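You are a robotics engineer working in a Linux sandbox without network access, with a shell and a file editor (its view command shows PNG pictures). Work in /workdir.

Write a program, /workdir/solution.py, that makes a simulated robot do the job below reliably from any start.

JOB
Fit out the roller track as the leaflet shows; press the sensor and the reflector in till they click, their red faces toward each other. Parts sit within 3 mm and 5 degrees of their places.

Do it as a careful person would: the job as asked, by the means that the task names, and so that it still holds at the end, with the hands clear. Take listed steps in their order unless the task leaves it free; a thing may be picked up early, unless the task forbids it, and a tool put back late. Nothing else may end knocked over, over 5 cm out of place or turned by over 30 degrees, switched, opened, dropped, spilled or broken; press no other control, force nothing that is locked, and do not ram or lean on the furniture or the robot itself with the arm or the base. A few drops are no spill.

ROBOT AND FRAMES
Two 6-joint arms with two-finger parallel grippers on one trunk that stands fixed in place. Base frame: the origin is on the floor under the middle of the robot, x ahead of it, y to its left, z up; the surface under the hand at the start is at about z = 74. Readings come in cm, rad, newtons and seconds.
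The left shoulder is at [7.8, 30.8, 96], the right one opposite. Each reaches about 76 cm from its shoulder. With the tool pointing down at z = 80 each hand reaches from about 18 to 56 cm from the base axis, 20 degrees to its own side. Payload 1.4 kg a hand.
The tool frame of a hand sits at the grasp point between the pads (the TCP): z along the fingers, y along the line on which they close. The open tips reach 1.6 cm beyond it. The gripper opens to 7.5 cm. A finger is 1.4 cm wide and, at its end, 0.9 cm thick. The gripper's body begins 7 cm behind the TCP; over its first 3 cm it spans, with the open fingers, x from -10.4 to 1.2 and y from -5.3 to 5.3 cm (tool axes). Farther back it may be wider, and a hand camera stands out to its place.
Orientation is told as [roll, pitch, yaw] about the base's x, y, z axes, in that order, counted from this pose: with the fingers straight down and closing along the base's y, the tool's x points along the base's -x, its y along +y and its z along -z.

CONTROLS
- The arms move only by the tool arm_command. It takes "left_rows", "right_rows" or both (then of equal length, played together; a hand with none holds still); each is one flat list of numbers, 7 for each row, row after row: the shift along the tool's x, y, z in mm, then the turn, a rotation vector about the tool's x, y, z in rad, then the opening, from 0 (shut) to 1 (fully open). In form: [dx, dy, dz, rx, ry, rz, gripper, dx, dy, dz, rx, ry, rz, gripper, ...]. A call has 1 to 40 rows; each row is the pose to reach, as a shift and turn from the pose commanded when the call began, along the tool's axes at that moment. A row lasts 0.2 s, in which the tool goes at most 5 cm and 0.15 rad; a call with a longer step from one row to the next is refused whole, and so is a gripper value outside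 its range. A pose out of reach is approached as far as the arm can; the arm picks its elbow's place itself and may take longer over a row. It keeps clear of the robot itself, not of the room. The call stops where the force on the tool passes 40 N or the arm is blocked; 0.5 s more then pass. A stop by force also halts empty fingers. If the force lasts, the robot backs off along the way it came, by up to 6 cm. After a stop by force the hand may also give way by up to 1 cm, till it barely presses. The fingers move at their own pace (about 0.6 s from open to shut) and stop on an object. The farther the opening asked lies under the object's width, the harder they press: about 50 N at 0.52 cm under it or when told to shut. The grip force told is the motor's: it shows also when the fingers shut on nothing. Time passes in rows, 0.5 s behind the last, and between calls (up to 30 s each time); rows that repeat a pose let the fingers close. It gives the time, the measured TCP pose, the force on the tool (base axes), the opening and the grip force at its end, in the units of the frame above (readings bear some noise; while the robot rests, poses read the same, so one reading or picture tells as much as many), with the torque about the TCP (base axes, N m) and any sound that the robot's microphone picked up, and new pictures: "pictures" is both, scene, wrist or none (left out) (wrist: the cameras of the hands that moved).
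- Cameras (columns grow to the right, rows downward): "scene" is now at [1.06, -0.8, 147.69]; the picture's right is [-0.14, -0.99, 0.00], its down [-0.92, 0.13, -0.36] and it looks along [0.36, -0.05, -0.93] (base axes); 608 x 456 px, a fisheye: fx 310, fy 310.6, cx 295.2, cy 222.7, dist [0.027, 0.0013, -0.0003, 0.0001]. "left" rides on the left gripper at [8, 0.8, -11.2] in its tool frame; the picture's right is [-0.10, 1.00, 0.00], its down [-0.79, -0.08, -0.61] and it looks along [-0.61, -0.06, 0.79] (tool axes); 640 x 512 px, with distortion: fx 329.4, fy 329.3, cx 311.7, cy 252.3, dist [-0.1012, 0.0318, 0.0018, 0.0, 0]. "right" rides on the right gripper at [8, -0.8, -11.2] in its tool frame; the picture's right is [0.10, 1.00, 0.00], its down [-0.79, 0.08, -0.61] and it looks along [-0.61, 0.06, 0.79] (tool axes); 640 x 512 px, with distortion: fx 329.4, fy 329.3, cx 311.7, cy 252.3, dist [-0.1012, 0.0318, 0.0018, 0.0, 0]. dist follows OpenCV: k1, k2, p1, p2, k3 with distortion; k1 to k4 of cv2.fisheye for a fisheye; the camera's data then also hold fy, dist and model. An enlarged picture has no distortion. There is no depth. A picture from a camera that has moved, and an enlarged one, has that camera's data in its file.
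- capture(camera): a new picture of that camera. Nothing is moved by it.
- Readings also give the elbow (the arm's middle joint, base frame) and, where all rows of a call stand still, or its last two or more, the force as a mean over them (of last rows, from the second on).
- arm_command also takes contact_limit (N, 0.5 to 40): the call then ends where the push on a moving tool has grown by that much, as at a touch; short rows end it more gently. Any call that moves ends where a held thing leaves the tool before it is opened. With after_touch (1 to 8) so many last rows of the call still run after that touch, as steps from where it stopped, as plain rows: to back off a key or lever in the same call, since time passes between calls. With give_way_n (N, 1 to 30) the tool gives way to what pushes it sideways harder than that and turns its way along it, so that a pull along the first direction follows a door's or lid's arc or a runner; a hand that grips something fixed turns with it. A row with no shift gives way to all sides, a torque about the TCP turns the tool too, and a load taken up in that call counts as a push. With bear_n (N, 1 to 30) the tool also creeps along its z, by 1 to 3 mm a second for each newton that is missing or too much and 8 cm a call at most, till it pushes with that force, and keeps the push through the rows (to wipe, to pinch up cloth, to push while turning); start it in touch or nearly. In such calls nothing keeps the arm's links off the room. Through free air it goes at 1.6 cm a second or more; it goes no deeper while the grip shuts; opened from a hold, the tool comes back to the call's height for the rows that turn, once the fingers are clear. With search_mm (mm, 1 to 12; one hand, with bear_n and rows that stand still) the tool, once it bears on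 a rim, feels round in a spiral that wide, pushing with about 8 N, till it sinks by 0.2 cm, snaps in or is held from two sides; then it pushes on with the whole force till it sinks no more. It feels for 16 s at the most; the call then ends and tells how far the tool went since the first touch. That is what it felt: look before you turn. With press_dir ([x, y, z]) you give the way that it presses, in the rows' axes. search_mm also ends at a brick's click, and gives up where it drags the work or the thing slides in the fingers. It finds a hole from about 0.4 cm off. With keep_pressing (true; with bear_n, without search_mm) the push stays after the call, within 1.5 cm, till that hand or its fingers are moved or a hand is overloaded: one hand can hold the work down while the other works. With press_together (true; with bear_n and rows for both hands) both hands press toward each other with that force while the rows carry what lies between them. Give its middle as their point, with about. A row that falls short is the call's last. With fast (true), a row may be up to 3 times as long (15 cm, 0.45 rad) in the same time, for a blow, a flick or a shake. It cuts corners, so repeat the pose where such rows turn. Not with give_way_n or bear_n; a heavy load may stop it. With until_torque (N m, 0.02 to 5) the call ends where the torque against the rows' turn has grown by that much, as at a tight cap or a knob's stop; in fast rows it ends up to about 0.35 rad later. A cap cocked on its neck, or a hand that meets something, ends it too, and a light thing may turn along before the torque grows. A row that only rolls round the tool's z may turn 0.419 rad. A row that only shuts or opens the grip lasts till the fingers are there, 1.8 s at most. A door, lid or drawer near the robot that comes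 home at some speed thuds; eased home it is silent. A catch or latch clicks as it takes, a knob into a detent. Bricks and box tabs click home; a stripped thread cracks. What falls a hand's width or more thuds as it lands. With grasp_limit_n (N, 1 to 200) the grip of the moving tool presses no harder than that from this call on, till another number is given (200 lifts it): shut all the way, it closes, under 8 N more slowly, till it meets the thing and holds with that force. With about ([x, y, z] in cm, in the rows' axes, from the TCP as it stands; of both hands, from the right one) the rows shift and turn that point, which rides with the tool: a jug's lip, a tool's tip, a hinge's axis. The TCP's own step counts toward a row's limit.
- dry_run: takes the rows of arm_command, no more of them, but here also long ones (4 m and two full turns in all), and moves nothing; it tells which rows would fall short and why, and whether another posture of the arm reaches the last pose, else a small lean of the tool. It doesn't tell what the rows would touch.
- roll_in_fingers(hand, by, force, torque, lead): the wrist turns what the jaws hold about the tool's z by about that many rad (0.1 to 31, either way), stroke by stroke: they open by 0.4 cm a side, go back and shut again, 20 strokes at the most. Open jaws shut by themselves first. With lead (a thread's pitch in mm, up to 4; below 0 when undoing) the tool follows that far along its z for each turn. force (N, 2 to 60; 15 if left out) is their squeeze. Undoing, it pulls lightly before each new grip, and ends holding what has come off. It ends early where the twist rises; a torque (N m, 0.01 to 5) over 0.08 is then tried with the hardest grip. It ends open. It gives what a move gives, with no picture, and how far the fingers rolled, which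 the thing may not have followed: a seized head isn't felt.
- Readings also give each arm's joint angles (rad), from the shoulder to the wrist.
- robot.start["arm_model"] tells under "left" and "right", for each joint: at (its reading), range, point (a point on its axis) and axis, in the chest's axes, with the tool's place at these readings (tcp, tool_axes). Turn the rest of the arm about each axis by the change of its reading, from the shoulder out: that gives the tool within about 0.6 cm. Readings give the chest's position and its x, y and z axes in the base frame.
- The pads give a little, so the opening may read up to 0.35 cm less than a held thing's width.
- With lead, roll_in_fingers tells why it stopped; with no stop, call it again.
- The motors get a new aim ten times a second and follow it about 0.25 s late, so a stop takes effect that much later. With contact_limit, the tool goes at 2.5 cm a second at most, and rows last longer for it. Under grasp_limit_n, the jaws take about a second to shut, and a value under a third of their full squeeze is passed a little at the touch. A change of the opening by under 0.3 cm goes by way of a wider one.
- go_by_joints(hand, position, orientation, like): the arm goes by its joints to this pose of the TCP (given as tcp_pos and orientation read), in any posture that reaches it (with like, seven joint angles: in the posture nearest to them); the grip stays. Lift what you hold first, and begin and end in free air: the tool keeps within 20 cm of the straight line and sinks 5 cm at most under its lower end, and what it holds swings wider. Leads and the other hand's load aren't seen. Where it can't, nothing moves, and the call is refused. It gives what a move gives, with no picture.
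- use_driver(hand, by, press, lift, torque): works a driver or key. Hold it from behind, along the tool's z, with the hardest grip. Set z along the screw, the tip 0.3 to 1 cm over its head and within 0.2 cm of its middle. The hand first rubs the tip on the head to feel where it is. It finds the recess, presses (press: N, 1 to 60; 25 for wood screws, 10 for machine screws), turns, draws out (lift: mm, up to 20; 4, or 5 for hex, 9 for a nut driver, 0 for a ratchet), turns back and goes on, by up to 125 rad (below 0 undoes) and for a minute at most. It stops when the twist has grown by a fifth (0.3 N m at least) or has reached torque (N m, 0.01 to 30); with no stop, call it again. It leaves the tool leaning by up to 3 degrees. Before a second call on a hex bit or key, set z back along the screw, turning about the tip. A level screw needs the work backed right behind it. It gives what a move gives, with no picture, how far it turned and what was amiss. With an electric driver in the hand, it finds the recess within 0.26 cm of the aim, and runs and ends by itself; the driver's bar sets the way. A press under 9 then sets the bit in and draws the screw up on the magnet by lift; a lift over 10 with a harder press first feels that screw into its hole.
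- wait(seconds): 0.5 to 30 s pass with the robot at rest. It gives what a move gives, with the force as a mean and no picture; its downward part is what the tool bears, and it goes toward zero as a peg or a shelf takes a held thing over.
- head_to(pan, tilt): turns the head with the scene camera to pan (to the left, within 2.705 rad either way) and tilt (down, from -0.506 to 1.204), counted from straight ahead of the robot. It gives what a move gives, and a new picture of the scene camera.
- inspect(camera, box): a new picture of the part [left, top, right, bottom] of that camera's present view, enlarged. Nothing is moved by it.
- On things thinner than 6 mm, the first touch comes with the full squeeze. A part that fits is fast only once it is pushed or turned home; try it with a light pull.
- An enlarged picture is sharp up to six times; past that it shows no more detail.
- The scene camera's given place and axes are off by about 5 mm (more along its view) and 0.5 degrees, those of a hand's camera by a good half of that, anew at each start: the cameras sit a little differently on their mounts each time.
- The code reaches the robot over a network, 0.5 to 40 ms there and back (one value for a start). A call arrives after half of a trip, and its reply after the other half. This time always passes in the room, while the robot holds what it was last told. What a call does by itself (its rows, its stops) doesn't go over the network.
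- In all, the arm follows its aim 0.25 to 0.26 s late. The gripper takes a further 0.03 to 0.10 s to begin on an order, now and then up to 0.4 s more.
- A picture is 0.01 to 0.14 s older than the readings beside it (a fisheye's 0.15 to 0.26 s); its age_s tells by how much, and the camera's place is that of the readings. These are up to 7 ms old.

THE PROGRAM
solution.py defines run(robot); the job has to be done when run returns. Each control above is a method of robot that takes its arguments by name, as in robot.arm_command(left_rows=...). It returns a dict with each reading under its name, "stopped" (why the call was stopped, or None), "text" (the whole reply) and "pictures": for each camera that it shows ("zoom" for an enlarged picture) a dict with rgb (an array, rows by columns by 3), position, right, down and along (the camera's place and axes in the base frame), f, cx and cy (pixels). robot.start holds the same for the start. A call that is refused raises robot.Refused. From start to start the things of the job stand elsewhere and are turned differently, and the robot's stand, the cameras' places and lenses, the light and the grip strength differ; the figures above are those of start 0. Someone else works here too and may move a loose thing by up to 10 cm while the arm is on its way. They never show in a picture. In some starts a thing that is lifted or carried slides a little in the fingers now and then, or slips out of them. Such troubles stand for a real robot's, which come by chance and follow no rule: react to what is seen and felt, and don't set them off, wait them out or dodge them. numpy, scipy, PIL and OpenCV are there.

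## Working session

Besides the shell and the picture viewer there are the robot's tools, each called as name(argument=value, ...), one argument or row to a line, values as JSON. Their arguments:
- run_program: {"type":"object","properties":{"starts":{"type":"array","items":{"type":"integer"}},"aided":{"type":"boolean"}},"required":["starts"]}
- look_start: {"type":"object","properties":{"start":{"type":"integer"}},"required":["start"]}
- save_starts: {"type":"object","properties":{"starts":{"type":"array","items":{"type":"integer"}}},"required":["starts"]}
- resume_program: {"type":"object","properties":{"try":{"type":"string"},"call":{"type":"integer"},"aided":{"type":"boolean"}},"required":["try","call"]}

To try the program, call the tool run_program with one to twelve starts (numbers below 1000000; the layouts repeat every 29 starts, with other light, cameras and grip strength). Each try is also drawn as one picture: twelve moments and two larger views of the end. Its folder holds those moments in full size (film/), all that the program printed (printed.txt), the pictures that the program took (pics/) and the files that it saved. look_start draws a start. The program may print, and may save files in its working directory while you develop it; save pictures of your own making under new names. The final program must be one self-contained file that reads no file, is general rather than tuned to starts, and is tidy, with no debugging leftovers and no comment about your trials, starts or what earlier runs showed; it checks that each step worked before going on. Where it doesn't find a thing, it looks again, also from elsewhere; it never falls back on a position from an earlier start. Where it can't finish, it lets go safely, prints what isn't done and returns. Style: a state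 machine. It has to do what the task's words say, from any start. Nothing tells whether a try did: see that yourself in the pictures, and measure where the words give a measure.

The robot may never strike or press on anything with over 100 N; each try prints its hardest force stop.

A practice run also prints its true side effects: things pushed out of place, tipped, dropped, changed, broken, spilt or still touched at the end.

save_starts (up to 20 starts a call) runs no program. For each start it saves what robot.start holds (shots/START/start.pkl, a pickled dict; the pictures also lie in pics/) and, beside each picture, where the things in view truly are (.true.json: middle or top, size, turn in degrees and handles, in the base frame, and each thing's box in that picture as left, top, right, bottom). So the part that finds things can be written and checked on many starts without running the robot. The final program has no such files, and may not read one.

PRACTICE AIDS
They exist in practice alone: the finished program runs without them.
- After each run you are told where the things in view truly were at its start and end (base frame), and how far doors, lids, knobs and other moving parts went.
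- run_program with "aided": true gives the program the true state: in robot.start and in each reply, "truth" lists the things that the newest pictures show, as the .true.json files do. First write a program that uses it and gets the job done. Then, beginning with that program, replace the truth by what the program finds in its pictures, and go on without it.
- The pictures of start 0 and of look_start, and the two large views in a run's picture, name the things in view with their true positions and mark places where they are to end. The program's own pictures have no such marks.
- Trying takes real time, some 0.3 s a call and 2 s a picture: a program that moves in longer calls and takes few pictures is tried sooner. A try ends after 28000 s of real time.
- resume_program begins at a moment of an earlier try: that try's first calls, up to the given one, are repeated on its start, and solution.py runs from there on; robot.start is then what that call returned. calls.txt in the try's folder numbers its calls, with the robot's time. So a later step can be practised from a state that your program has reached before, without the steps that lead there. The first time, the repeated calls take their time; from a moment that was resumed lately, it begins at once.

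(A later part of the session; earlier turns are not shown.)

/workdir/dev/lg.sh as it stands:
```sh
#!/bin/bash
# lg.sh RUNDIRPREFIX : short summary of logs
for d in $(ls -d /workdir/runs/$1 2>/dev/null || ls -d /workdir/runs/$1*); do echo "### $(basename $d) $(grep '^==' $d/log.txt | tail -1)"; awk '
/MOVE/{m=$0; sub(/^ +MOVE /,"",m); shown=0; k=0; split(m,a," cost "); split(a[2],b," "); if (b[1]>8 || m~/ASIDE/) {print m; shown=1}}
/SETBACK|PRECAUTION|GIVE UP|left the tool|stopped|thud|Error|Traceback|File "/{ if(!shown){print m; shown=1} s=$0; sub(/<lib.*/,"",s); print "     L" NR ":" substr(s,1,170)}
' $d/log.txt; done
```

run_program(
  starts=[204,213,214,215,216,217,219,220,221,222,223,224],
)

```text
start 204: the program ran to its end; ended at 1131 s after 630 calls; force stops 0; side effects: none; picture: runs/049_start204/film.png
truly, at the start (base frame, cm): steel roller middle [45.3, 7.3, 75.9], turned -160.0 degrees; steel roller middle [60.6, 34.5, 75.5], turned -110.0 degrees; brake roller middle [40.1, 55.9, 75.1], turned 97.0 degrees; steel roller middle [47.1, 34.2, 75.7], turned -28.0 degrees; steel roller middle [69.6, 45.1, 75.1], turned 122.0 degrees; brake roller middle [32.2, 12.3, 75.1], turned -7.0 degrees; steel roller middle [55.0, 42.1, 75.7], turned 89.0 degrees; side guide middle [45.8, -16.5, 74.9], turned 0.0 degrees; side guide middle [51.4, -21.6, 74.9], turned 0.0 degrees; end stop middle [54.7, -29.8, 77.6], turned -90.0 degrees; light sensor middle [50.6, -12.1, 76.1], turned -94.0 degrees; reflector middle [43.7, -6.1, 77.2], turned 30.0 degrees; blanking block middle [28.5, -55.0, 75.7], turned -90.0 degrees; solenoid valve middle [38.5, -59.0, 76.3], turned -90.0 degrees; solenoid valve middle [28.5, -63.0, 76.3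], turned -90.0 degrees; pallet box middle [40.5, 65.6, 75.8], turned -90.0 degrees
truly, at the end (base frame, cm): steel roller middle [44.7, 22.0, 78.5], turned -90.0 degrees; steel roller middle [44.8, 10.0, 78.5], turned -90.0 degrees; brake roller middle [44.8, 2.0, 78.5], turned 90.0 degrees; steel roller middle [44.7, 6.0, 78.5], turned -90.0 degrees; steel roller middle [44.8, 18.0, 78.5], turned 90.0 degrees; brake roller middle [44.7, 14.0, 78.5], turned 90.0 degrees; steel roller middle [44.6, -2.0, 78.5], turned 90.0 degrees; side guide middle [39.5, 10.1, 80.4], turned 90.0 degrees; side guide middle [49.9, 10.1, 80.4], turned 90.0 degrees; end stop middle [44.7, -5.6, 79.8], turned -90.0 degrees; light sensor middle [37.0, -2.0, 81.5], turned -90.0 degrees; reflector middle [52.0, -2.0, 81.8], turned -90.0 degrees; solenoid valve middle [18.5, -55.0, 76.3], turned -90.0 degrees; solenoid valve middle [18.5, -63.0, 76.3], turned -90.0 degrees; blanking block middle [28.5, -55.0, 75.7], turned -90.0 degrees; solenoid valve middle [28.5, -63.0, 76.3], turned -90.0 degrees
Setback: the steel roller did not go in.
The roller track is fitted out.

start 213: the program ran to its end; ended at 1066 s after 573 calls; force stops 0; side effects: none; picture: runs/049_start213/film.png
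truly, at the start (base frame, cm): steel roller middle [48.9, 24.7, 75.7], turned -80.0 degrees; steel roller middle [45.9, 19.8, 75.1], turned -106.0 degrees; brake roller middle [55.2, 3.0, 75.1], turned -6.0 degrees; steel roller middle [67.1, 30.2, 75.1], turned -174.0 degrees; steel roller middle [63.1, 42.9, 75.1], turned 25.0 degrees; brake roller middle [31.9, 35.7, 75.1], turned -7.0 degrees; steel roller middle [49.5, 44.4, 75.1], turned 102.0 degrees; side guide middle [47.4, -25.6, 74.9], turned -1.0 degrees; side guide middle [56.3, -32.5, 74.9], turned -2.0 degrees; end stop middle [54.7, -39.8, 77.6], turned -90.0 degrees; light sensor middle [32.8, -34.2, 76.1], turned 85.0 degrees; reflector middle [47.4, -21.9, 76.4], turned -162.0 degrees; blanking block middle [28.5, -65.0, 75.7], turned -90.0 degrees; solenoid valve middle [18.5, -65.0, 76.3], turned -90.0 degrees; solenoid valve middle [38.5, -69.0, 76.3], turned -90.0 degrees; solenoid valve middle [28.5, -73.0, 76.3], turned -90.0 degrees
truly, at the end (base frame, cm): steel roller middle [44.6, -4.0, 78.5], turned -90.0 degrees; steel roller middle [44.8, 0.0, 78.5], turned -90.0 degrees; brake roller middle [44.6, -8.0, 78.5], turned 90.0 degrees; steel roller middle [44.8, -12.0, 78.5], turned -90.0 degrees; steel roller middle [44.6, 8.0, 78.5], turned -90.0 degrees; brake roller middle [44.7, 4.0, 78.5], turned -90.0 degrees; steel roller middle [44.7, 12.0, 78.5], turned 90.0 degrees; side guide middle [39.5, 0.1, 80.4], turned 90.0 degrees; side guide middle [49.9, 0.1, 80.4], turned 90.0 degrees; end stop middle [44.7, -15.6, 79.8], turned -90.0 degrees; light sensor middle [37.0, -12.0, 81.5], turned -90.0 degrees; reflector middle [52.0, -12.0, 81.8], turned -90.0 degrees; solenoid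 valve middle [18.5, -65.0, 76.3], turned -90.0 degrees; solenoid valve middle [18.5, -73.0, 76.3], turned -90.0 degrees; blanking block middle [28.5, -65.0, 75.7], turned -90.0 degrees; solenoid valve middle [28.5, -73.0, 76.3], turned -90.0 degrees
The roller track is fitted out.

start 214: the program ran to its end; ended at 1779 s after 728 calls; force stops 0; side effects: rt roller7 on the floor; picture: runs/049_start214/film.png
truly, at the start (base frame, cm): steel roller middle [42.7, 1.4, 75.9], turned 162.0 degrees; steel roller middle [52.6, 20.8, 75.8], turned 7.0 degrees; brake roller middle [42.7, 20.1, 75.1], turned -80.0 degrees; steel roller middle [40.5, 34.4, 75.7], turned -90.0 degrees; steel roller middle [66.5, 23.5, 75.1], turned 118.0 degrees; brake roller middle [40.5, 29.6, 75.7], turned -90.0 degrees; steel roller middle [31.7, 46.5, 75.1], turned -42.0 degrees; side guide middle [48.7, -27.2, 74.9], turned 0.0 degrees; side guide middle [57.4, -34.4, 74.9], turned 0.0 degrees; end stop middle [54.7, -39.8, 77.6], turned -90.0 degrees; light sensor middle [55.3, -21.7, 76.1], turned 115.0 degrees; reflector middle [55.0, -46.1, 76.4], turned -110.0 degrees; blanking block middle [28.5, -65.0, 75.7], turned -90.0 degrees; solenoid valve middle [38.5, -69.0, 76.3], turned -90.0 degrees; solenoid valve middle [28.5, -73.0, 76.3], turned -90.0 degrees; pallet box middle [40.5, 55.6, 75.8], turned -90.0 degrees
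truly, at the end (base frame, cm): steel roller middle [44.7, -0.1, 78.5], turned -90.0 degrees; steel roller middle [44.8, -12.0, 78.5], turned 90.0 degrees; brake roller middle [44.7, -8.0, 78.5], turned -90.0 degrees; steel roller middle [44.8, -4.1, 78.5], turned -90.0 degrees; steel roller middle [44.8, 7.9, 78.5], turned 90.0 degrees; brake roller middle [44.6, 4.0, 78.5], turned -90.0 degrees; steel roller middle [-24.4, 26.7, 1.1], turned -60.0 degrees; side guide middle [48.7, -27.2, 74.9], turned 0.0 degrees; side guide middle [57.4, -34.4, 74.9], turned 0.0 degrees; end stop middle [54.7, -39.8, 77.6], turned -90.0 degrees; light sensor middle [55.3, -21.7, 76.1], turned 115.0 degrees; reflector middle [55.0, -46.1, 76.4], turned -110.0 degrees; solenoid valve middle [18.5, -65.0, 76.3], turned -90.0 degrees; solenoid valve middle [18.5, -73.0, 76.3], turned -90.0 degrees; blanking block middle [28.5, -65.0, 75.7], turned -90.0 degrees; solenoid valve middle [28.5, -73.0, 76.3], turned -90.0 degrees
Setback: the steel roller slipped out of the fingers.
Setback: the steel roller is not where it was seen.
Setback: the steel roller has left its place.
Setback: the steel roller has left its place.
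Setback: the steel roller has left its place.
Giving up: the steel roller has left its place.
Not fitted: 1 x steel roller, 2 x side guide, 1 x end stop, 1 x sensor, 1 x reflector.

start 215: the program ran to its end; ended at 1020 s after 584 calls; force stops 0; side effects: none; picture: runs/049_start215/film.png
truly, at the start (base frame, cm): steel roller middle [50.4, 5.9, 75.1], turned -180.0 degrees; steel roller middle [35.5, 29.2, 75.7], turned -90.0 degrees; brake roller middle [26.5, 7.3, 75.1], turned -177.0 degrees; steel roller middle [42.0, 35.5, 75.1], turned 65.0 degrees; steel roller middle [37.4, 10.0, 75.4], turned 62.0 degrees; brake roller middle [62.0, 15.6, 75.1], turned -130.0 degrees; steel roller middle [47.9, 24.4, 75.7], turned -90.0 degrees; side guide middle [44.7, -36.9, 74.9], turned -4.0 degrees; side guide middle [49.4, -42.8, 74.9], turned 2.0 degrees; end stop middle [49.7, -49.8, 77.6], turned -90.0 degrees; light sensor middle [61.1, -50.1, 76.1], turned 53.0 degrees; reflector middle [32.1, -42.4, 76.4], turned -68.0 degrees; blanking block middle [23.5, -75.0, 75.7], turned -90.0 degrees; solenoid valve middle [33.5, -79.0, 76.3], turned -90.0 degrees; pallet box middle [35.5, 45.6, 75.8], turned -90.0 degrees; pallet box middle [35.5, 50.8, 75.8], turned -90.0 degrees
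truly, at the end (base frame, cm): steel roller middle [39.8, -14.1, 78.5], turned -90.0 degrees; steel roller middle [39.6, -2.1, 78.5], turned -90.0 degrees; brake roller middle [39.7, -18.0, 78.5], turned 90.0 degrees; steel roller middle [39.7, -10.1, 78.5], turned 90.0 degrees; steel roller middle [39.7, -22.0, 78.5], turned 90.0 degrees; brake roller middle [39.8, -6.0, 78.5], turned -90.0 degrees; steel roller middle [39.8, 1.9, 78.5], turned -90.0 degrees; side guide middle [44.9, -10.0, 80.4], turned 90.0 degrees; side guide middle [34.5, -10.0, 80.4], turned 90.0 degrees; end stop middle [39.6, -25.5, 79.8], turned -90.0 degrees; light sensor middle [32.0, -22.0, 81.5], turned -90.0 degrees; reflector middle [47.0, -22.0, 81.8], turned -90.0 degrees; solenoid valve middle [13.5, -75.0, 76.3], turned -90.0 degrees; blanking block middle [23.5, -75.0, 75.7], turned -90.0 degrees; solenoid valve middle [13.5, -83.0, 76.3], turned -90.0 degrees; pallet box middle [35.5, 56.0, 75.8], turned -90.0 degrees
The roller track is fitted out.

start 216: the program ran to its end; ended at 1059 s after 582 calls; force stops 0; side effects: none; picture: runs/049_start216/film.png
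truly, at the start (base frame, cm): steel roller middle [58.1, 32.4, 75.7], turned -78.0 degrees; steel roller middle [32.1, 26.6, 75.1], turned 171.0 degrees; brake roller middle [61.0, 40.7, 75.5], turned -89.0 degrees; steel roller middle [40.5, 34.4, 75.7], turned -90.0 degrees; steel roller middle [55.1, 19.4, 75.4], turned 24.0 degrees; brake roller middle [40.2, 42.8, 75.6], turned -144.0 degrees; steel roller middle [44.8, 10.6, 75.9], turned -146.0 degrees; side guide middle [51.2, -27.6, 74.9], turned -2.0 degrees; side guide middle [57.2, -33.5, 74.9], turned 2.0 degrees; end stop middle [54.7, -39.8, 77.6], turned -90.0 degrees; light sensor middle [33.8, -46.1, 76.1], turned -23.0 degrees; reflector middle [46.7, -46.2, 76.4], turned -93.0 degrees; pallet box middle [40.5, 55.6, 75.8], turned -90.0 degrees; pallet box middle [40.5, 60.8, 75.8], turned -90.0 degrees; blanking block middle [28.5, -65.0, 75.7], turned -90.0 degrees; pallet box middle [40.5, 66.0, 75.8], turned -90.0 degrees
truly, at the end (base frame, cm): steel roller middle [44.7, 0.0, 78.5], turned -90.0 degrees; steel roller middle [44.8, -11.9, 78.5], turned 90.0 degrees; brake roller middle [44.7, -8.0, 78.5], turned -90.0 degrees; steel roller middle [44.7, -4.1, 78.5], turned -90.0 degrees; steel roller middle [44.8, 11.9, 78.5], turned 90.0 degrees; brake roller middle [44.7, 4.0, 78.5], turned -90.0 degrees; steel roller middle [44.8, 7.9, 78.5], turned -90.0 degrees; side guide middle [39.5, 0.0, 80.4], turned 90.0 degrees; side guide middle [49.9, 0.0, 80.4], turned 90.0 degrees; end stop middle [44.7, -15.6, 79.8], turned -90.0 degrees; light sensor middle [37.0, -12.0, 81.5], turned -90.0 degrees; reflector middle [52.0, -12.0, 81.8], turned -90.0 degrees; solenoid valve middle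 [18.5, -65.0, 76.3], turned -90.0 degrees; solenoid valve middle [18.5, -73.0, 76.3], turned -90.0 degrees; blanking block middle [28.5, -65.0, 75.7], turned -90.0 degrees; solenoid valve middle [28.5, -73.0, 76.3], turned -90.0 degrees
Setback: the steel roller is not where it was seen.
The roller track is fitted out.

start 217: the program ran to its end; ended at 1073 s after 586 calls; force stops 0; side effects: none; picture: runs/049_start217/film.png
truly, at the start (base frame, cm): steel roller middle [47.1, 20.6, 75.1], turned 13.0 degrees; steel roller middle [23.2, 47.4, 75.1], turned 156.0 degrees; brake roller middle [46.7, 50.1, 75.1], turned -116.0 degrees; steel roller middle [36.4, 18.9, 75.9], turned 7.0 degrees; steel roller middle [38.2, 48.0, 75.6], turned 176.0 degrees; brake roller middle [57.7, 33.6, 75.1], turned 14.0 degrees; steel roller middle [36.5, 33.0, 75.7], turned 154.0 degrees; side guide middle [42.0, -22.2, 74.9], turned -1.0 degrees; side guide middle [40.2, -29.2, 74.9], turned 170.0 degrees; end stop middle [44.7, -34.8, 77.6], turned -90.0 degrees; light sensor middle [23.9, -19.3, 76.1], turned -4.0 degrees; reflector middle [56.7, -38.1, 76.4], turned -153.0 degrees; leaflet middle [59.0, 4.0, 87.3], turned -90.0 degrees; pallet box middle [30.5, 60.6, 75.8], turned -90.0 degrees
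truly, at the end (base frame, cm): steel roller middle [34.7, 17.0, 78.5], turned 90.0 degrees; steel roller middle [34.6, 13.0, 78.5], turned 90.0 degrees; brake roller middle [34.6, -3.0, 78.5], turned -90.0 degrees; steel roller middle [34.6, 1.0, 78.5], turned -90.0 degrees; steel roller middle [34.7, -7.0, 78.5], turned 90.0 degrees; brake roller middle [34.6, 9.0, 78.5], turned 90.0 degrees; steel roller middle [34.6, 5.0, 78.5], turned 90.0 degrees; side guide middle [39.9, 5.0, 80.4], turned 90.0 degrees; side guide middle [29.5, 5.0, 80.4], turned -90.0 degrees; end stop middle [34.7, -10.5, 79.8], turned -90.0 degrees; light sensor middle [27.0, -7.0, 81.5], turned -90.0 degrees; reflector middle [42.0, -7.0, 81.8], turned -90.0 degrees; solenoid valve middle [8.5, -60.0, 76.3], turned -90.0 degrees; solenoid valve middle [8.5, -68.0, 76.3], turned -90.0 degrees; blanking block middle [18.5, -60.0, 75.7], turned -90.0 degrees; solenoid valve middle [18.5, -68.0, 76.3], turned -90.0 degrees
The roller track is fitted out.

start 219: the program ran to its end; ended at 1006 s after 547 calls; force stops 1, the hardest at 42 N; side effects: none; picture: runs/049_start219/film.png
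truly, at the start (base frame, cm): steel roller middle [52.7, 55.2, 75.1], turned 92.0 degrees; steel roller middle [35.6, 57.8, 75.1], turned 73.0 degrees; brake roller middle [39.4, 16.3, 75.9], turned 8.0 degrees; steel roller middle [42.7, 53.3, 75.5], turned -1.0 degrees; steel roller middle [63.4, 40.5, 75.1], turned -9.0 degrees; brake roller middle [43.5, 26.4, 75.9], turned 89.0 degrees; steel roller middle [42.2, 37.1, 75.7], turned 16.0 degrees; side guide middle [52.9, -17.4, 74.9], turned -3.0 degrees; side guide middle [45.0, -23.1, 74.9], turned 2.0 degrees; end stop middle [49.7, -29.8, 77.6], turned -90.0 degrees; light sensor middle [32.4, -36.2, 76.1], turned 120.0 degrees; reflector middle [45.0, -33.9, 76.4], turned -6.0 degrees; blanking block middle [23.5, -55.0, 75.7], turned -90.0 degrees; solenoid valve middle [33.5, -59.0, 76.3], turned -90.0 degrees; solenoid valve middle [23.5, -63.0, 76.3], turned -90.0 degrees; pallet box middle [35.5, 65.6, 75.8], turned -90.0 degrees
truly, at the end (base frame, cm): steel roller middle [39.7, 6.0, 78.5], turned 91.0 degrees; steel roller middle [39.6, 10.0, 78.5], turned -90.0 degrees; brake roller middle [39.6, 2.0, 78.5], turned -90.0 degrees; steel roller middle [39.7, -2.0, 78.5], turned -90.0 degrees; steel roller middle [39.7, 18.0, 78.5], turned 90.0 degrees; brake roller middle [39.7, 14.0, 78.5], turned 90.0 degrees; steel roller middle [39.8, 22.0, 78.5], turned -89.0 degrees; side guide middle [44.9, 10.0, 80.4], turned 90.0 degrees; side guide middle [34.5, 10.0, 80.4], turned 90.0 degrees; end stop middle [39.6, -5.6, 79.8], turned -90.0 degrees; light sensor middle [32.0, -2.0, 81.5], turned -90.0 degrees; reflector middle [47.0, -2.0, 81.8], turned -90.0 degrees; solenoid valve middle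 [13.5, -55.0, 76.3], turned -90.0 degrees; solenoid valve middle [13.5, -63.0, 76.3], turned -90.0 degrees; blanking block middle [23.5, -55.0, 75.7], turned -90.0 degrees; solenoid valve middle [23.5, -63.0, 76.3], turned -90.0 degrees
Setback: the brake roller is not where it was seen.
The roller track is fitted out.

start 220: the program ran to its end; ended at 987 s after 556 calls; force stops 0; side effects: none; picture: runs/049_start220/film.png
truly, at the start (base frame, cm): steel roller middle [46.6, 40.0, 75.7], turned 10.0 degrees; steel roller middle [57.6, 45.7, 75.1], turned 52.0 degrees; brake roller middle [47.7, 19.4, 75.9], turned 168.0 degrees; steel roller middle [35.5, 39.4, 75.7], turned -90.0 degrees; steel roller middle [34.2, 51.4, 75.1], turned -97.0 degrees; brake roller middle [40.0, 7.5, 75.9], turned 30.0 degrees; steel roller middle [60.1, 30.7, 75.1], turned 2.0 degrees; side guide middle [48.4, -40.9, 74.9], turned -178.0 degrees; side guide middle [51.9, -27.1, 74.9], turned 1.0 degrees; end stop middle [49.7, -34.8, 77.6], turned -90.0 degrees; light sensor middle [28.1, -24.8, 76.1], turned 109.0 degrees; reflector middle [30.0, -19.0, 76.4], turned 44.0 degrees; blanking block middle [23.5, -60.0, 75.7], turned -90.0 degrees; solenoid valve middle [33.5, -64.0, 76.3], turned -90.0 degrees; solenoid valve middle [23.5, -68.0, 76.3], turned -90.0 degrees; pallet box middle [35.5, 60.6, 75.8], turned -90.0 degrees
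truly, at the end (base frame, cm): steel roller middle [39.7, 17.0, 78.5], turned -90.0 degrees; steel roller middle [39.8, 12.9, 78.5], turned 90.0 degrees; brake roller middle [39.7, 8.9, 78.5], turned 90.0 degrees; steel roller middle [39.6, 0.9, 78.5], turned -90.0 degrees; steel roller middle [39.8, -7.1, 78.5], turned -90.0 degrees; brake roller middle [39.7, -3.0, 78.5], turned 90.0 degrees; steel roller middle [39.8, 4.9, 78.5], turned 90.0 degrees; side guide middle [44.9, 5.0, 80.4], turned -90.0 degrees; side guide middle [34.5, 5.0, 80.4], turned 90.0 degrees; end stop middle [39.6, -10.6, 79.8], turned -90.0 degrees; light sensor middle [32.0, -7.0, 81.5], turned -90.0 degrees; reflector middle [47.0, -7.0, 81.8], turned -90.0 degrees; solenoid valve middle [13.5, -60.0, 76.3], turned -90.0 degrees; solenoid valve middle [13.5, -68.0, 76.3], turned -90.0 degrees; blanking block middle [23.5, -60.0, 75.7], turned -90.0 degrees; solenoid valve middle [23.5, -68.0, 76.3], turned -90.0 degrees
Setback: the steel roller slipped out of the fingers.
The roller track is fitted out.

start 221: the program ran to its end; ended at 1179 s after 649 calls; force stops 0; side effects: none; picture: runs/049_start221/film.png
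truly, at the start (base frame, cm): steel roller middle [37.9, 12.1, 75.9], turned 21.0 degrees; steel roller middle [64.8, 48.2, 75.1], turned 87.0 degrees; brake roller middle [29.2, 46.5, 75.7], turned 168.0 degrees; steel roller middle [34.8, 43.0, 75.7], turned -174.0 degrees; steel roller middle [25.6, 17.9, 75.1], turned -148.0 degrees; brake roller middle [35.5, 34.6, 75.7], turned -90.0 degrees; steel roller middle [59.1, 32.9, 75.1], turned 146.0 degrees; side guide middle [44.5, -22.1, 74.9], turned 3.0 degrees; side guide middle [58.4, -27.4, 74.9], turned 5.0 degrees; end stop middle [49.7, -34.8, 77.6], turned -90.0 degrees; light sensor middle [39.5, -43.1, 75.0], turned -30.0 degrees; reflector middle [31.3, -14.0, 77.2], turned -14.0 degrees; leaflet middle [60.7, 2.8, 87.3], turned -87.0 degrees
truly, at the end (base frame, cm): steel roller middle [39.7, -7.0, 78.5], turned 90.0 degrees; steel roller middle [39.9, 16.9, 78.5], turned 90.0 degrees; brake roller middle [39.6, 9.0, 78.5], turned 90.0 degrees; steel roller middle [39.7, 0.9, 78.5], turned 90.0 degrees; steel roller middle [39.7, 5.0, 78.5], turned -90.0 degrees; brake roller middle [39.7, -3.0, 78.5], turned -90.0 degrees; steel roller middle [39.7, 13.0, 78.5], turned 90.0 degrees; side guide middle [44.9, 5.0, 80.4], turned 90.0 degrees; side guide middle [34.5, 5.0, 80.4], turned 90.0 degrees; end stop middle [39.6, -10.6, 79.8], turned -90.0 degrees; light sensor middle [32.0, -7.0, 81.5], turned -90.0 degrees; reflector middle [47.0, -7.0, 81.8], turned -90.0 degrees; solenoid valve middle [13.5, -60.0, 76.3], turned -90.0 degrees; solenoid valve middle [13.5, -68.0, 76.3], turned -90.0 degrees; blanking block middle [23.5, -60.0, 75.7], turned -90.0 degrees; solenoid valve middle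 [23.5, -68.0, 76.3], turned -90.0 degrees
The roller track is fitted out.

start 222: the program ran to its end; ended at 1446 s after 725 calls; force stops 0; side effects: none; picture: runs/049_start222/film.png
truly, at the start (base frame, cm): steel roller middle [54.0, 19.4, 75.1], turned 107.0 degrees; steel roller middle [45.5, 39.2, 75.7], turned -90.0 degrees; brake roller middle [76.3, 29.0, 75.1], turned 98.0 degrees; steel roller middle [67.6, 42.9, 75.1], turned 32.0 degrees; steel roller middle [47.6, 44.9, 75.1], turned -104.0 degrees; brake roller middle [43.6, 21.0, 75.6], turned -2.0 degrees; steel roller middle [37.0, 34.9, 75.1], turned -172.0 degrees; side guide middle [36.7, -35.5, 74.9], turned -92.0 degrees; side guide middle [56.9, -32.8, 74.9], turned 3.0 degrees; end stop middle [59.7, -39.8, 77.6], turned -90.0 degrees; light sensor middle [47.2, -23.8, 76.1], turned -57.0 degrees; reflector middle [38.4, -16.7, 76.4], turned 110.0 degrees; solenoid valve middle [23.5, -65.0, 76.3], turned -90.0 degrees; blanking block middle [33.5, -65.0, 75.7], turned -90.0 degrees; solenoid valve middle [43.5, -69.0, 76.3], turned -90.0 degrees; solenoid valve middle [33.5, -73.0, 76.3], turned -90.0 degrees
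truly, at the end (base frame, cm): steel roller middle [49.7, 8.0, 78.5], turned 90.0 degrees; steel roller middle [49.7, 11.9, 78.5], turned -90.0 degrees; brake roller middle [49.7, 3.9, 78.5], turned 90.0 degrees; steel roller middle [49.7, -4.1, 78.5], turned 90.0 degrees; steel roller middle [49.8, -12.0, 78.5], turned -90.0 degrees; brake roller middle [49.6, -8.0, 78.5], turned 90.0 degrees; steel roller middle [49.8, -0.1, 78.5], turned -90.0 degrees; side guide middle [54.9, 0.0, 80.4], turned 90.0 degrees; side guide middle [44.5, 0.0, 80.4], turned 90.0 degrees; end stop middle [49.6, -15.6, 79.8], turned -89.0 degrees; light sensor middle [42.0, -12.0, 81.5], turned -90.0 degrees; reflector middle [57.0, -12.0, 81.8], turned -90.0 degrees; solenoid valve middle [23.5, -65.0, 76.3], turned -90.0 degrees; solenoid valve middle [23.5, -73.0, 76.3], turned -90.0 degrees; blanking block middle [33.5, -65.0, 75.7], turned -90.0 degrees; solenoid valve middle [33.5, -73.0, 76.3], turned -90.0 degrees
Setback: the side guide does not sit right.
Setback: the side guide did not go in.
The roller track is fitted out.

start 223: the program ran to its end; ended at 1138 s after 639 calls; force stops 0; side effects: none; picture: runs/049_start223/film.png
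truly, at the start (base frame, cm): steel roller middle [34.1, 28.3, 75.8], turned 152.0 degrees; steel roller middle [35.1, 51.8, 75.7], turned 85.0 degrees; brake roller middle [43.9, 32.8, 75.7], turned 26.0 degrees; steel roller middle [54.7, 42.2, 75.1], turned 145.0 degrees; steel roller middle [27.0, 23.9, 75.9], turned -180.0 degrees; brake roller middle [30.5, 39.6, 75.7], turned -90.0 degrees; steel roller middle [45.0, 56.9, 75.1], turned -58.0 degrees; side guide middle [46.6, -18.0, 74.9], turned -5.0 degrees; side guide middle [42.1, -23.9, 74.9], turned -6.0 degrees; end stop middle [44.7, -29.8, 77.6], turned -90.0 degrees; light sensor middle [38.8, -36.0, 76.1], turned -7.0 degrees; reflector middle [34.2, 3.4, 77.2], turned 58.0 degrees; solenoid valve middle [28.5, -59.0, 76.3], turned -90.0 degrees; solenoid valve middle [8.5, -55.0, 76.3], turned -90.0 degrees; leaflet middle [58.4, 6.7, 87.3], turned -89.0 degrees; solenoid valve middle [8.5, -63.0, 76.3], turned -90.0 degrees
truly, at the end (base frame, cm): steel roller middle [34.8, -2.0, 78.5], turned 90.0 degrees; steel roller middle [34.6, 22.0, 78.5], turned 90.0 degrees; brake roller middle [34.6, 14.0, 78.5], turned -90.0 degrees; steel roller middle [34.8, 6.0, 78.5], turned 90.0 degrees; steel roller middle [34.8, 17.9, 78.5], turned 90.0 degrees; brake roller middle [34.6, 2.0, 78.5], turned -90.0 degrees; steel roller middle [34.7, 9.9, 78.5], turned -90.0 degrees; side guide middle [39.9, 10.0, 80.4], turned 90.0 degrees; side guide middle [29.5, 10.0, 80.4], turned 90.0 degrees; end stop middle [34.8, -5.6, 79.8], turned -90.0 degrees; light sensor middle [27.0, -2.0, 81.5], turned -90.0 degrees; reflector middle [42.0, -2.0, 81.8], turned -90.0 degrees; solenoid valve middle [8.5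, -55.0, 76.3], turned -90.0 degrees; solenoid valve middle [8.5, -63.0, 76.3], turned -90.0 degrees; blanking block middle [18.5, -55.0, 75.7], turned -90.0 degrees; solenoid valve middle [18.5, -63.0, 76.3], turned -90.0 degrees
The roller track is fitted out.

start 224: the program ran to its end; ended at 1165 s after 638 calls; force stops 0; side effects: none; picture: runs/049_start224/film.png
truly, at the start (base frame, cm): steel roller middle [63.4, 26.9, 75.1], turned 86.0 degrees; steel roller middle [41.3, 43.0, 75.6], turned 171.0 degrees; brake roller middle [53.3, 22.6, 75.7], turned -17.0 degrees; steel roller middle [51.5, 46.2, 75.1], turned 86.0 degrees; steel roller middle [52.9, 39.2, 75.7], turned -90.0 degrees; brake roller middle [33.0, 16.7, 75.1], turned -2.0 degrees; steel roller middle [52.9, 34.4, 75.7], turned -90.0 degrees; side guide middle [57.4, -28.7, 74.9], turned 2.0 degrees; side guide middle [47.4, -34.2, 74.9], turned -3.0 degrees; end stop middle [54.7, -39.8, 77.6], turned -90.0 degrees; light sensor middle [43.0, -46.6, 76.1], turned 18.0 degrees; reflector middle [71.4, -36.9, 76.4], turned 111.0 degrees; blanking block middle [28.5, -65.0, 75.7], turned -90.0 degrees; solenoid valve middle [18.5, -65.0, 76.3], turned -90.0 degrees; solenoid valve middle [38.5, -69.0, 76.3], turned -90.0 degrees; pallet box middle [40.5, 55.6, 75.8], turned -90.0 degrees
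truly, at the end (base frame, cm): steel roller middle [44.8, -12.0, 78.5], turned 90.0 degrees; steel roller middle [44.7, 12.0, 78.5], turned 90.0 degrees; brake roller middle [44.7, 4.0, 78.5], turned -90.0 degrees; steel roller middle [44.8, 8.0, 78.5], turned 90.0 degrees; steel roller middle [44.7, -4.0, 78.5], turned -90.0 degrees; brake roller middle [44.8, -8.0, 78.5], turned -90.0 degrees; steel roller middle [44.7, 0.0, 78.5], turned -90.0 degrees; side guide middle [49.9, 0.1, 80.4], turned 90.0 degrees; side guide middle [39.5, 0.0, 80.4], turned 90.0 degrees; end stop middle [44.7, -15.6, 79.8], turned -90.0 degrees; light sensor middle [37.0, -12.0, 81.5], turned -91.0 degrees; reflector middle [52.0, -12.0, 81.8], turned -90.0 degrees; solenoid valve middle [18.5, -65.0, 76.3], turned -90.0 degrees; solenoid valve middle [18.5, -73.0, 76.3], turned -90.0 degrees; blanking block middle [28.5, -65.0, 75.7], turned -90.0 degrees; solenoid valve middle [28.5, -73.0, 76.3], turned -90.0 degrees
Setback: the side guide did not go in.
Setback: the reflector did not go in.
The roller track is fitted out.
```

```bash
cd /workdir; dev/lg.sh '049_start214' | cut -c1-220 | tail -70
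```

```text
### 049_start214 == finish call 727 t 1770 real 2424
steel roller left from [-2.1 2.7 1.9] to [8.5 36.1 1.7] ASIDE cost 19.0 tilt 30/29 spin -6 pad [-2.5 0.0] depth 1.40 gap 0.50/1.30
steel roller left from [-13.0 47.8 1.1] to [0.0 1.3 4.5] cost 4.3 tilt 7/7 spin 0 pad [0.0 0.0] depth 0.95 gap 1.30/0.50
     L380:  # SETBACK the steel roller slipped out of the fingers
     L382:  c248 l n11  at[-13.28 47.62 8.64] lag[-24.95 7.98 16.89] w0.00 F[0 0 0] heard: thud, thud / stopped in row 2 (left hand): the held thing left the tool; the commanded po
steel roller left from [8.3 36.3 1.7] to [0.0 1.3 4.5] cost 4.7 tilt 22/22 spin 0 pad [0.0 0.0] depth 1.25 gap 1.30/0.50
     L460:  # PRECAUTION ('seek', 
     L465:  # SETBACK the steel roller is not where it was seen
steel roller right from [-0.1 -2.9 6.3] to [0.0 -10.7 4.5] cost 3.4 tilt 6/7 spin 0 pad [0.0 0.0] depth 1.10 gap 0.80/0.50
     L530:  # PRECAUTION ('new grip', 
steel roller right from [-0.3 -2.8 5.3] to [0.0 -10.7 4.5] cost 7.7 tilt 13/15 spin 6 pad [-0.0 0.0] depth 1.25 gap 0.50/0.50
     L538:  # PRECAUTION ('new grip', 
steel roller left from [21.8 24.8 1.1] to [0.0 9.3 4.5] cost 19.2 tilt 26/22 spin -13 pad [-1.6 0.0] depth 1.55 gap 0.25/0.50
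     L666:  # PRECAUTION ('new grip', 
steel roller left from [21.9 24.8 1.1] to [0.0 9.3 4.5] cost 20.9 tilt 24/15 spin -19 pad [-2.5 0.0] depth 1.75 gap 0.50/0.50
     L741:  # SETBACK the steel roller has left its place
steel roller right from [-1.0 -10.4 6.4] to [0.0 -2.7 4.5] cost 3.0 tilt 4/7 spin 0 pad [0.0 0.0] depth 1.10 gap 1.30/0.50
     L758:  # PRECAUTION look again
steel roller right from [-0.2 -10.8 5.2] to [0.0 -2.7 4.5] cost 7.7 tilt 8/7 spin 6 pad [0.0 0.0] depth 1.40 gap 0.80/0.50
     L768:  # PRECAUTION ('new grip', 
steel roller right from [0.0 -10.7 4.6] to [0.0 -2.7 4.5] cost 25.1 tilt 8/7 spin 0 pad [-0.8 0.0] depth 0.95 gap 0.10/0.50
     L778:  # PRECAUTION ('new grip', 
     L850:  # SETBACK the steel roller has left its place
steel roller right from [0.2 -2.9 6.5] to [0.0 -10.7 4.5] cost 2.9 tilt 11/7 spin 0 pad [0.0 0.0] depth 0.95 gap 0.80/0.50
     L919:  # PRECAUTION ('new grip', 
steel roller right from [-0.3 -2.8 5.2] to [0.0 -10.7 4.5] cost 8.5 tilt 8/7 spin 6 pad [-0.8 0.0] depth 1.25 gap 0.50/0.50
     L927:  # PRECAUTION ('new grip', 
     L995:  # SETBACK the steel roller has left its place
steel roller left from [0.1 12.5 6.1] to [0.0 -2.7 4.5] cost 6.2 tilt 11/15 spin 0 pad [-0.0 0.0] depth 1.55 gap 1.30/0.50
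     L1082:  # GIVE UP Traceback (most recent call last):
     L1083:  File "/workdir/dev/lib.py", line 2195, in work
     L1085:  File "/workdir/dev/lib.py", line 2165, in verify
     L1088:  File "/workdir/dev/lib.py", line 1843, in lose
     L1091:  File "/workdir/dev/lib.py", line 1705, in setback
```

View /workdir/runs/049_start214/film.png

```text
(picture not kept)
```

```bash
cd /workdir; sed -n 362,392p runs/049_start214/log.txt | cut -c1-330; grep -n "slipped" -B3 -A3 runs/049_start220/log.txt | cut -c1-300
```

```text
== grasp call 234 t 459 real 689
  c235 l n5  at[-13.08 47.79 5.31] lag[-0.05 -0.03 -0.07] w4.86 F[0 0 1] 
  f084 locate e0.63 p1.00 s0.10 at[-0.16 -0.06 0.06][0.0 0.0 -0.1] sd[0.057 0.008 0.189]
  f085 part steel roller e0.75 p0.96 s1.00 at[-13.01 47.82 1.08][0.0 -0.0 47.9] sd[0.022 0.021 0.043]
  c237 l n6  at[-13.11 47.74 4.71] lag[0.01 0.00 -0.14] w4.86 F[1 0 1] 
  c238 l n6  at[-13.07 47.73 4.12] lag[-0.02 0.00 -0.15] w4.86 F[-0 0 1] 
  c239 l n6  at[-13.06 47.72 3.50] lag[-0.05 0.01 -0.14] w4.86 F[-1 0 1] 
  c240 l n3  at[-13.23 47.68 3.13] lag[0.09 0.05 -0.04] w4.86 F[-2 -0 1] 
  c241 l n6  at[-13.23 47.67 2.87] lag[0.17 0.09 -0.09] w4.86 F[-1 -1 0] 
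  c242 l n6  at[-12.97 47.81 2.63] lag[-0.01 -0.02 -0.14] w4.86 F[-0 -0 1] 
  c243 l n6  at[-13.01 47.79 2.35] lag[-0.04 -0.05 -0.16] w4.86 F[-0 0 1] 
  c244 l n6  at[-13.19 47.71 1.91] lag[0.08 -0.01 -0.02] w4.86 F[-4 -3 3] 
  # at grip [0.09 0.02 0.12][0.0 -0.1 -0.5]
  c245 l n4  at[-13.14 47.66 1.90] lag[0.03 0.04 -0.01] w2.05 F[-0 1 0] 
== carry call 245 t 482 real 710
  c246 l n7  at[-13.44 47.51 3.97] lag[0.33 0.18 0.42] w2.05 F[0 0 -5] 
  c247 l n4  at[-13.31 47.55 8.58] lag[0.18 0.10 0.33] w0.00 F[-1 -1 -2] 
== recover call 247 t 485 real 714
  # SETBACK the steel roller slipped out of the fingers
== survey call 247 t 485 real 714
  c248 l n11  at[-13.28 47.62 8.64] lag[-24.95 7.98 16.89] w0.00 F[0 0 0] heard: thud, thud / stopped in row 2 (left hand): the held thing left the tool; the commanded pose is now the measured one
  c249 l n11  at[-38.19 55.62 25.16] lag[-0.05 -0.02 0.38] w0.00 F[1 1 -0] 
  f086 survey sid [4.0 -25.9 1.0] m0.79; sid [12.7 -33.2 0.9] m0.77; ste [8.3 36.3 1.7] m0.75; ste [21.8 24.8 1.1] m0.68; end [10.0 -38.5 5.0] m0.65; ref [10.4 -44.9 2.9] m0.67; sen [10.3 -20.6 2.6] m0.56
== calibrate call 258 t 490 real 786
== look_around call 258 t 490 real 786
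  c259 l n19  at[-11.65 46.57 15.16] lag[0.12 0.06 -0.16] w7.49 F[-0 1 2] 
  f087 locate e0.70 p1.00 s0.49 at[-0.23 -0.10 -0.23][0.1 0.1 -0.2] sd[0.018 0.020 0.020]
  f088 survey sid [4.0 -25.9 1.0] m0.79; sid [12.7 -33.2 0.9] m0.77; ste [8.3 36.3 1.7] m0.75; ste [21.8 24.8 1.1] m0.68; end [10.0 -38.5 5.0] m0.65; ref [10.4 -44.9 2.9] m0.67; sen [10.3 -20.6 2.6] m0.56
  c261 l n19  at[-38.26 55.64 25.20] lag[-0.02 -0.00 0.35] w7.49 F[0 0 -0] 
  c262 r n35  at[-4.25 -2.77 18.09] lag[0.07 0.22 -0.14] w7.47 F[-0 -1 0] 
  f089 locate e0.77 p1.00 s0.49 at[0.06 0.02 -0.05][0.1 0.0 -0.0] sd[0.005 0.007 0.014]
373-  c239 l n5  at[17.29 42.19 6.88] lag[0.23 0.10 0.73] w2.03 F[-2 -1 -2] 
374-  c240 l n22  at[14.37 29.31 9.82] lag[-14.90 -28.01 3.59] w0.00 F[-10 -0 -0] stopped in row 11 (left hand): the held thing left the tool; the commanded pose is now the measured one
375-== recover call 240 t 436 real 570
376:  # SETBACK the steel roller slipped out of the fingers
377-== survey call 240 t 436 real 570
378-  c241 l n20  at[-34.80 52.95 25.77] lag[-0.19 -0.47 -0.06] w0.00 F[0 -1 -1] 
379-  f086 survey sid [12.2 -30.8 1.0] m0.81; sid [8.6 -44.6 1.0] m0.75; end [10.0 -38.5 5.0] m0.67; sen [-11.9 -28.6 2.6] m0.73; ste [20.4 27.0 1.1] m0.60; ste [22.6 42.8 1.1] m0.57; ref [-9.7 -22.6 2.9] m0.49
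```

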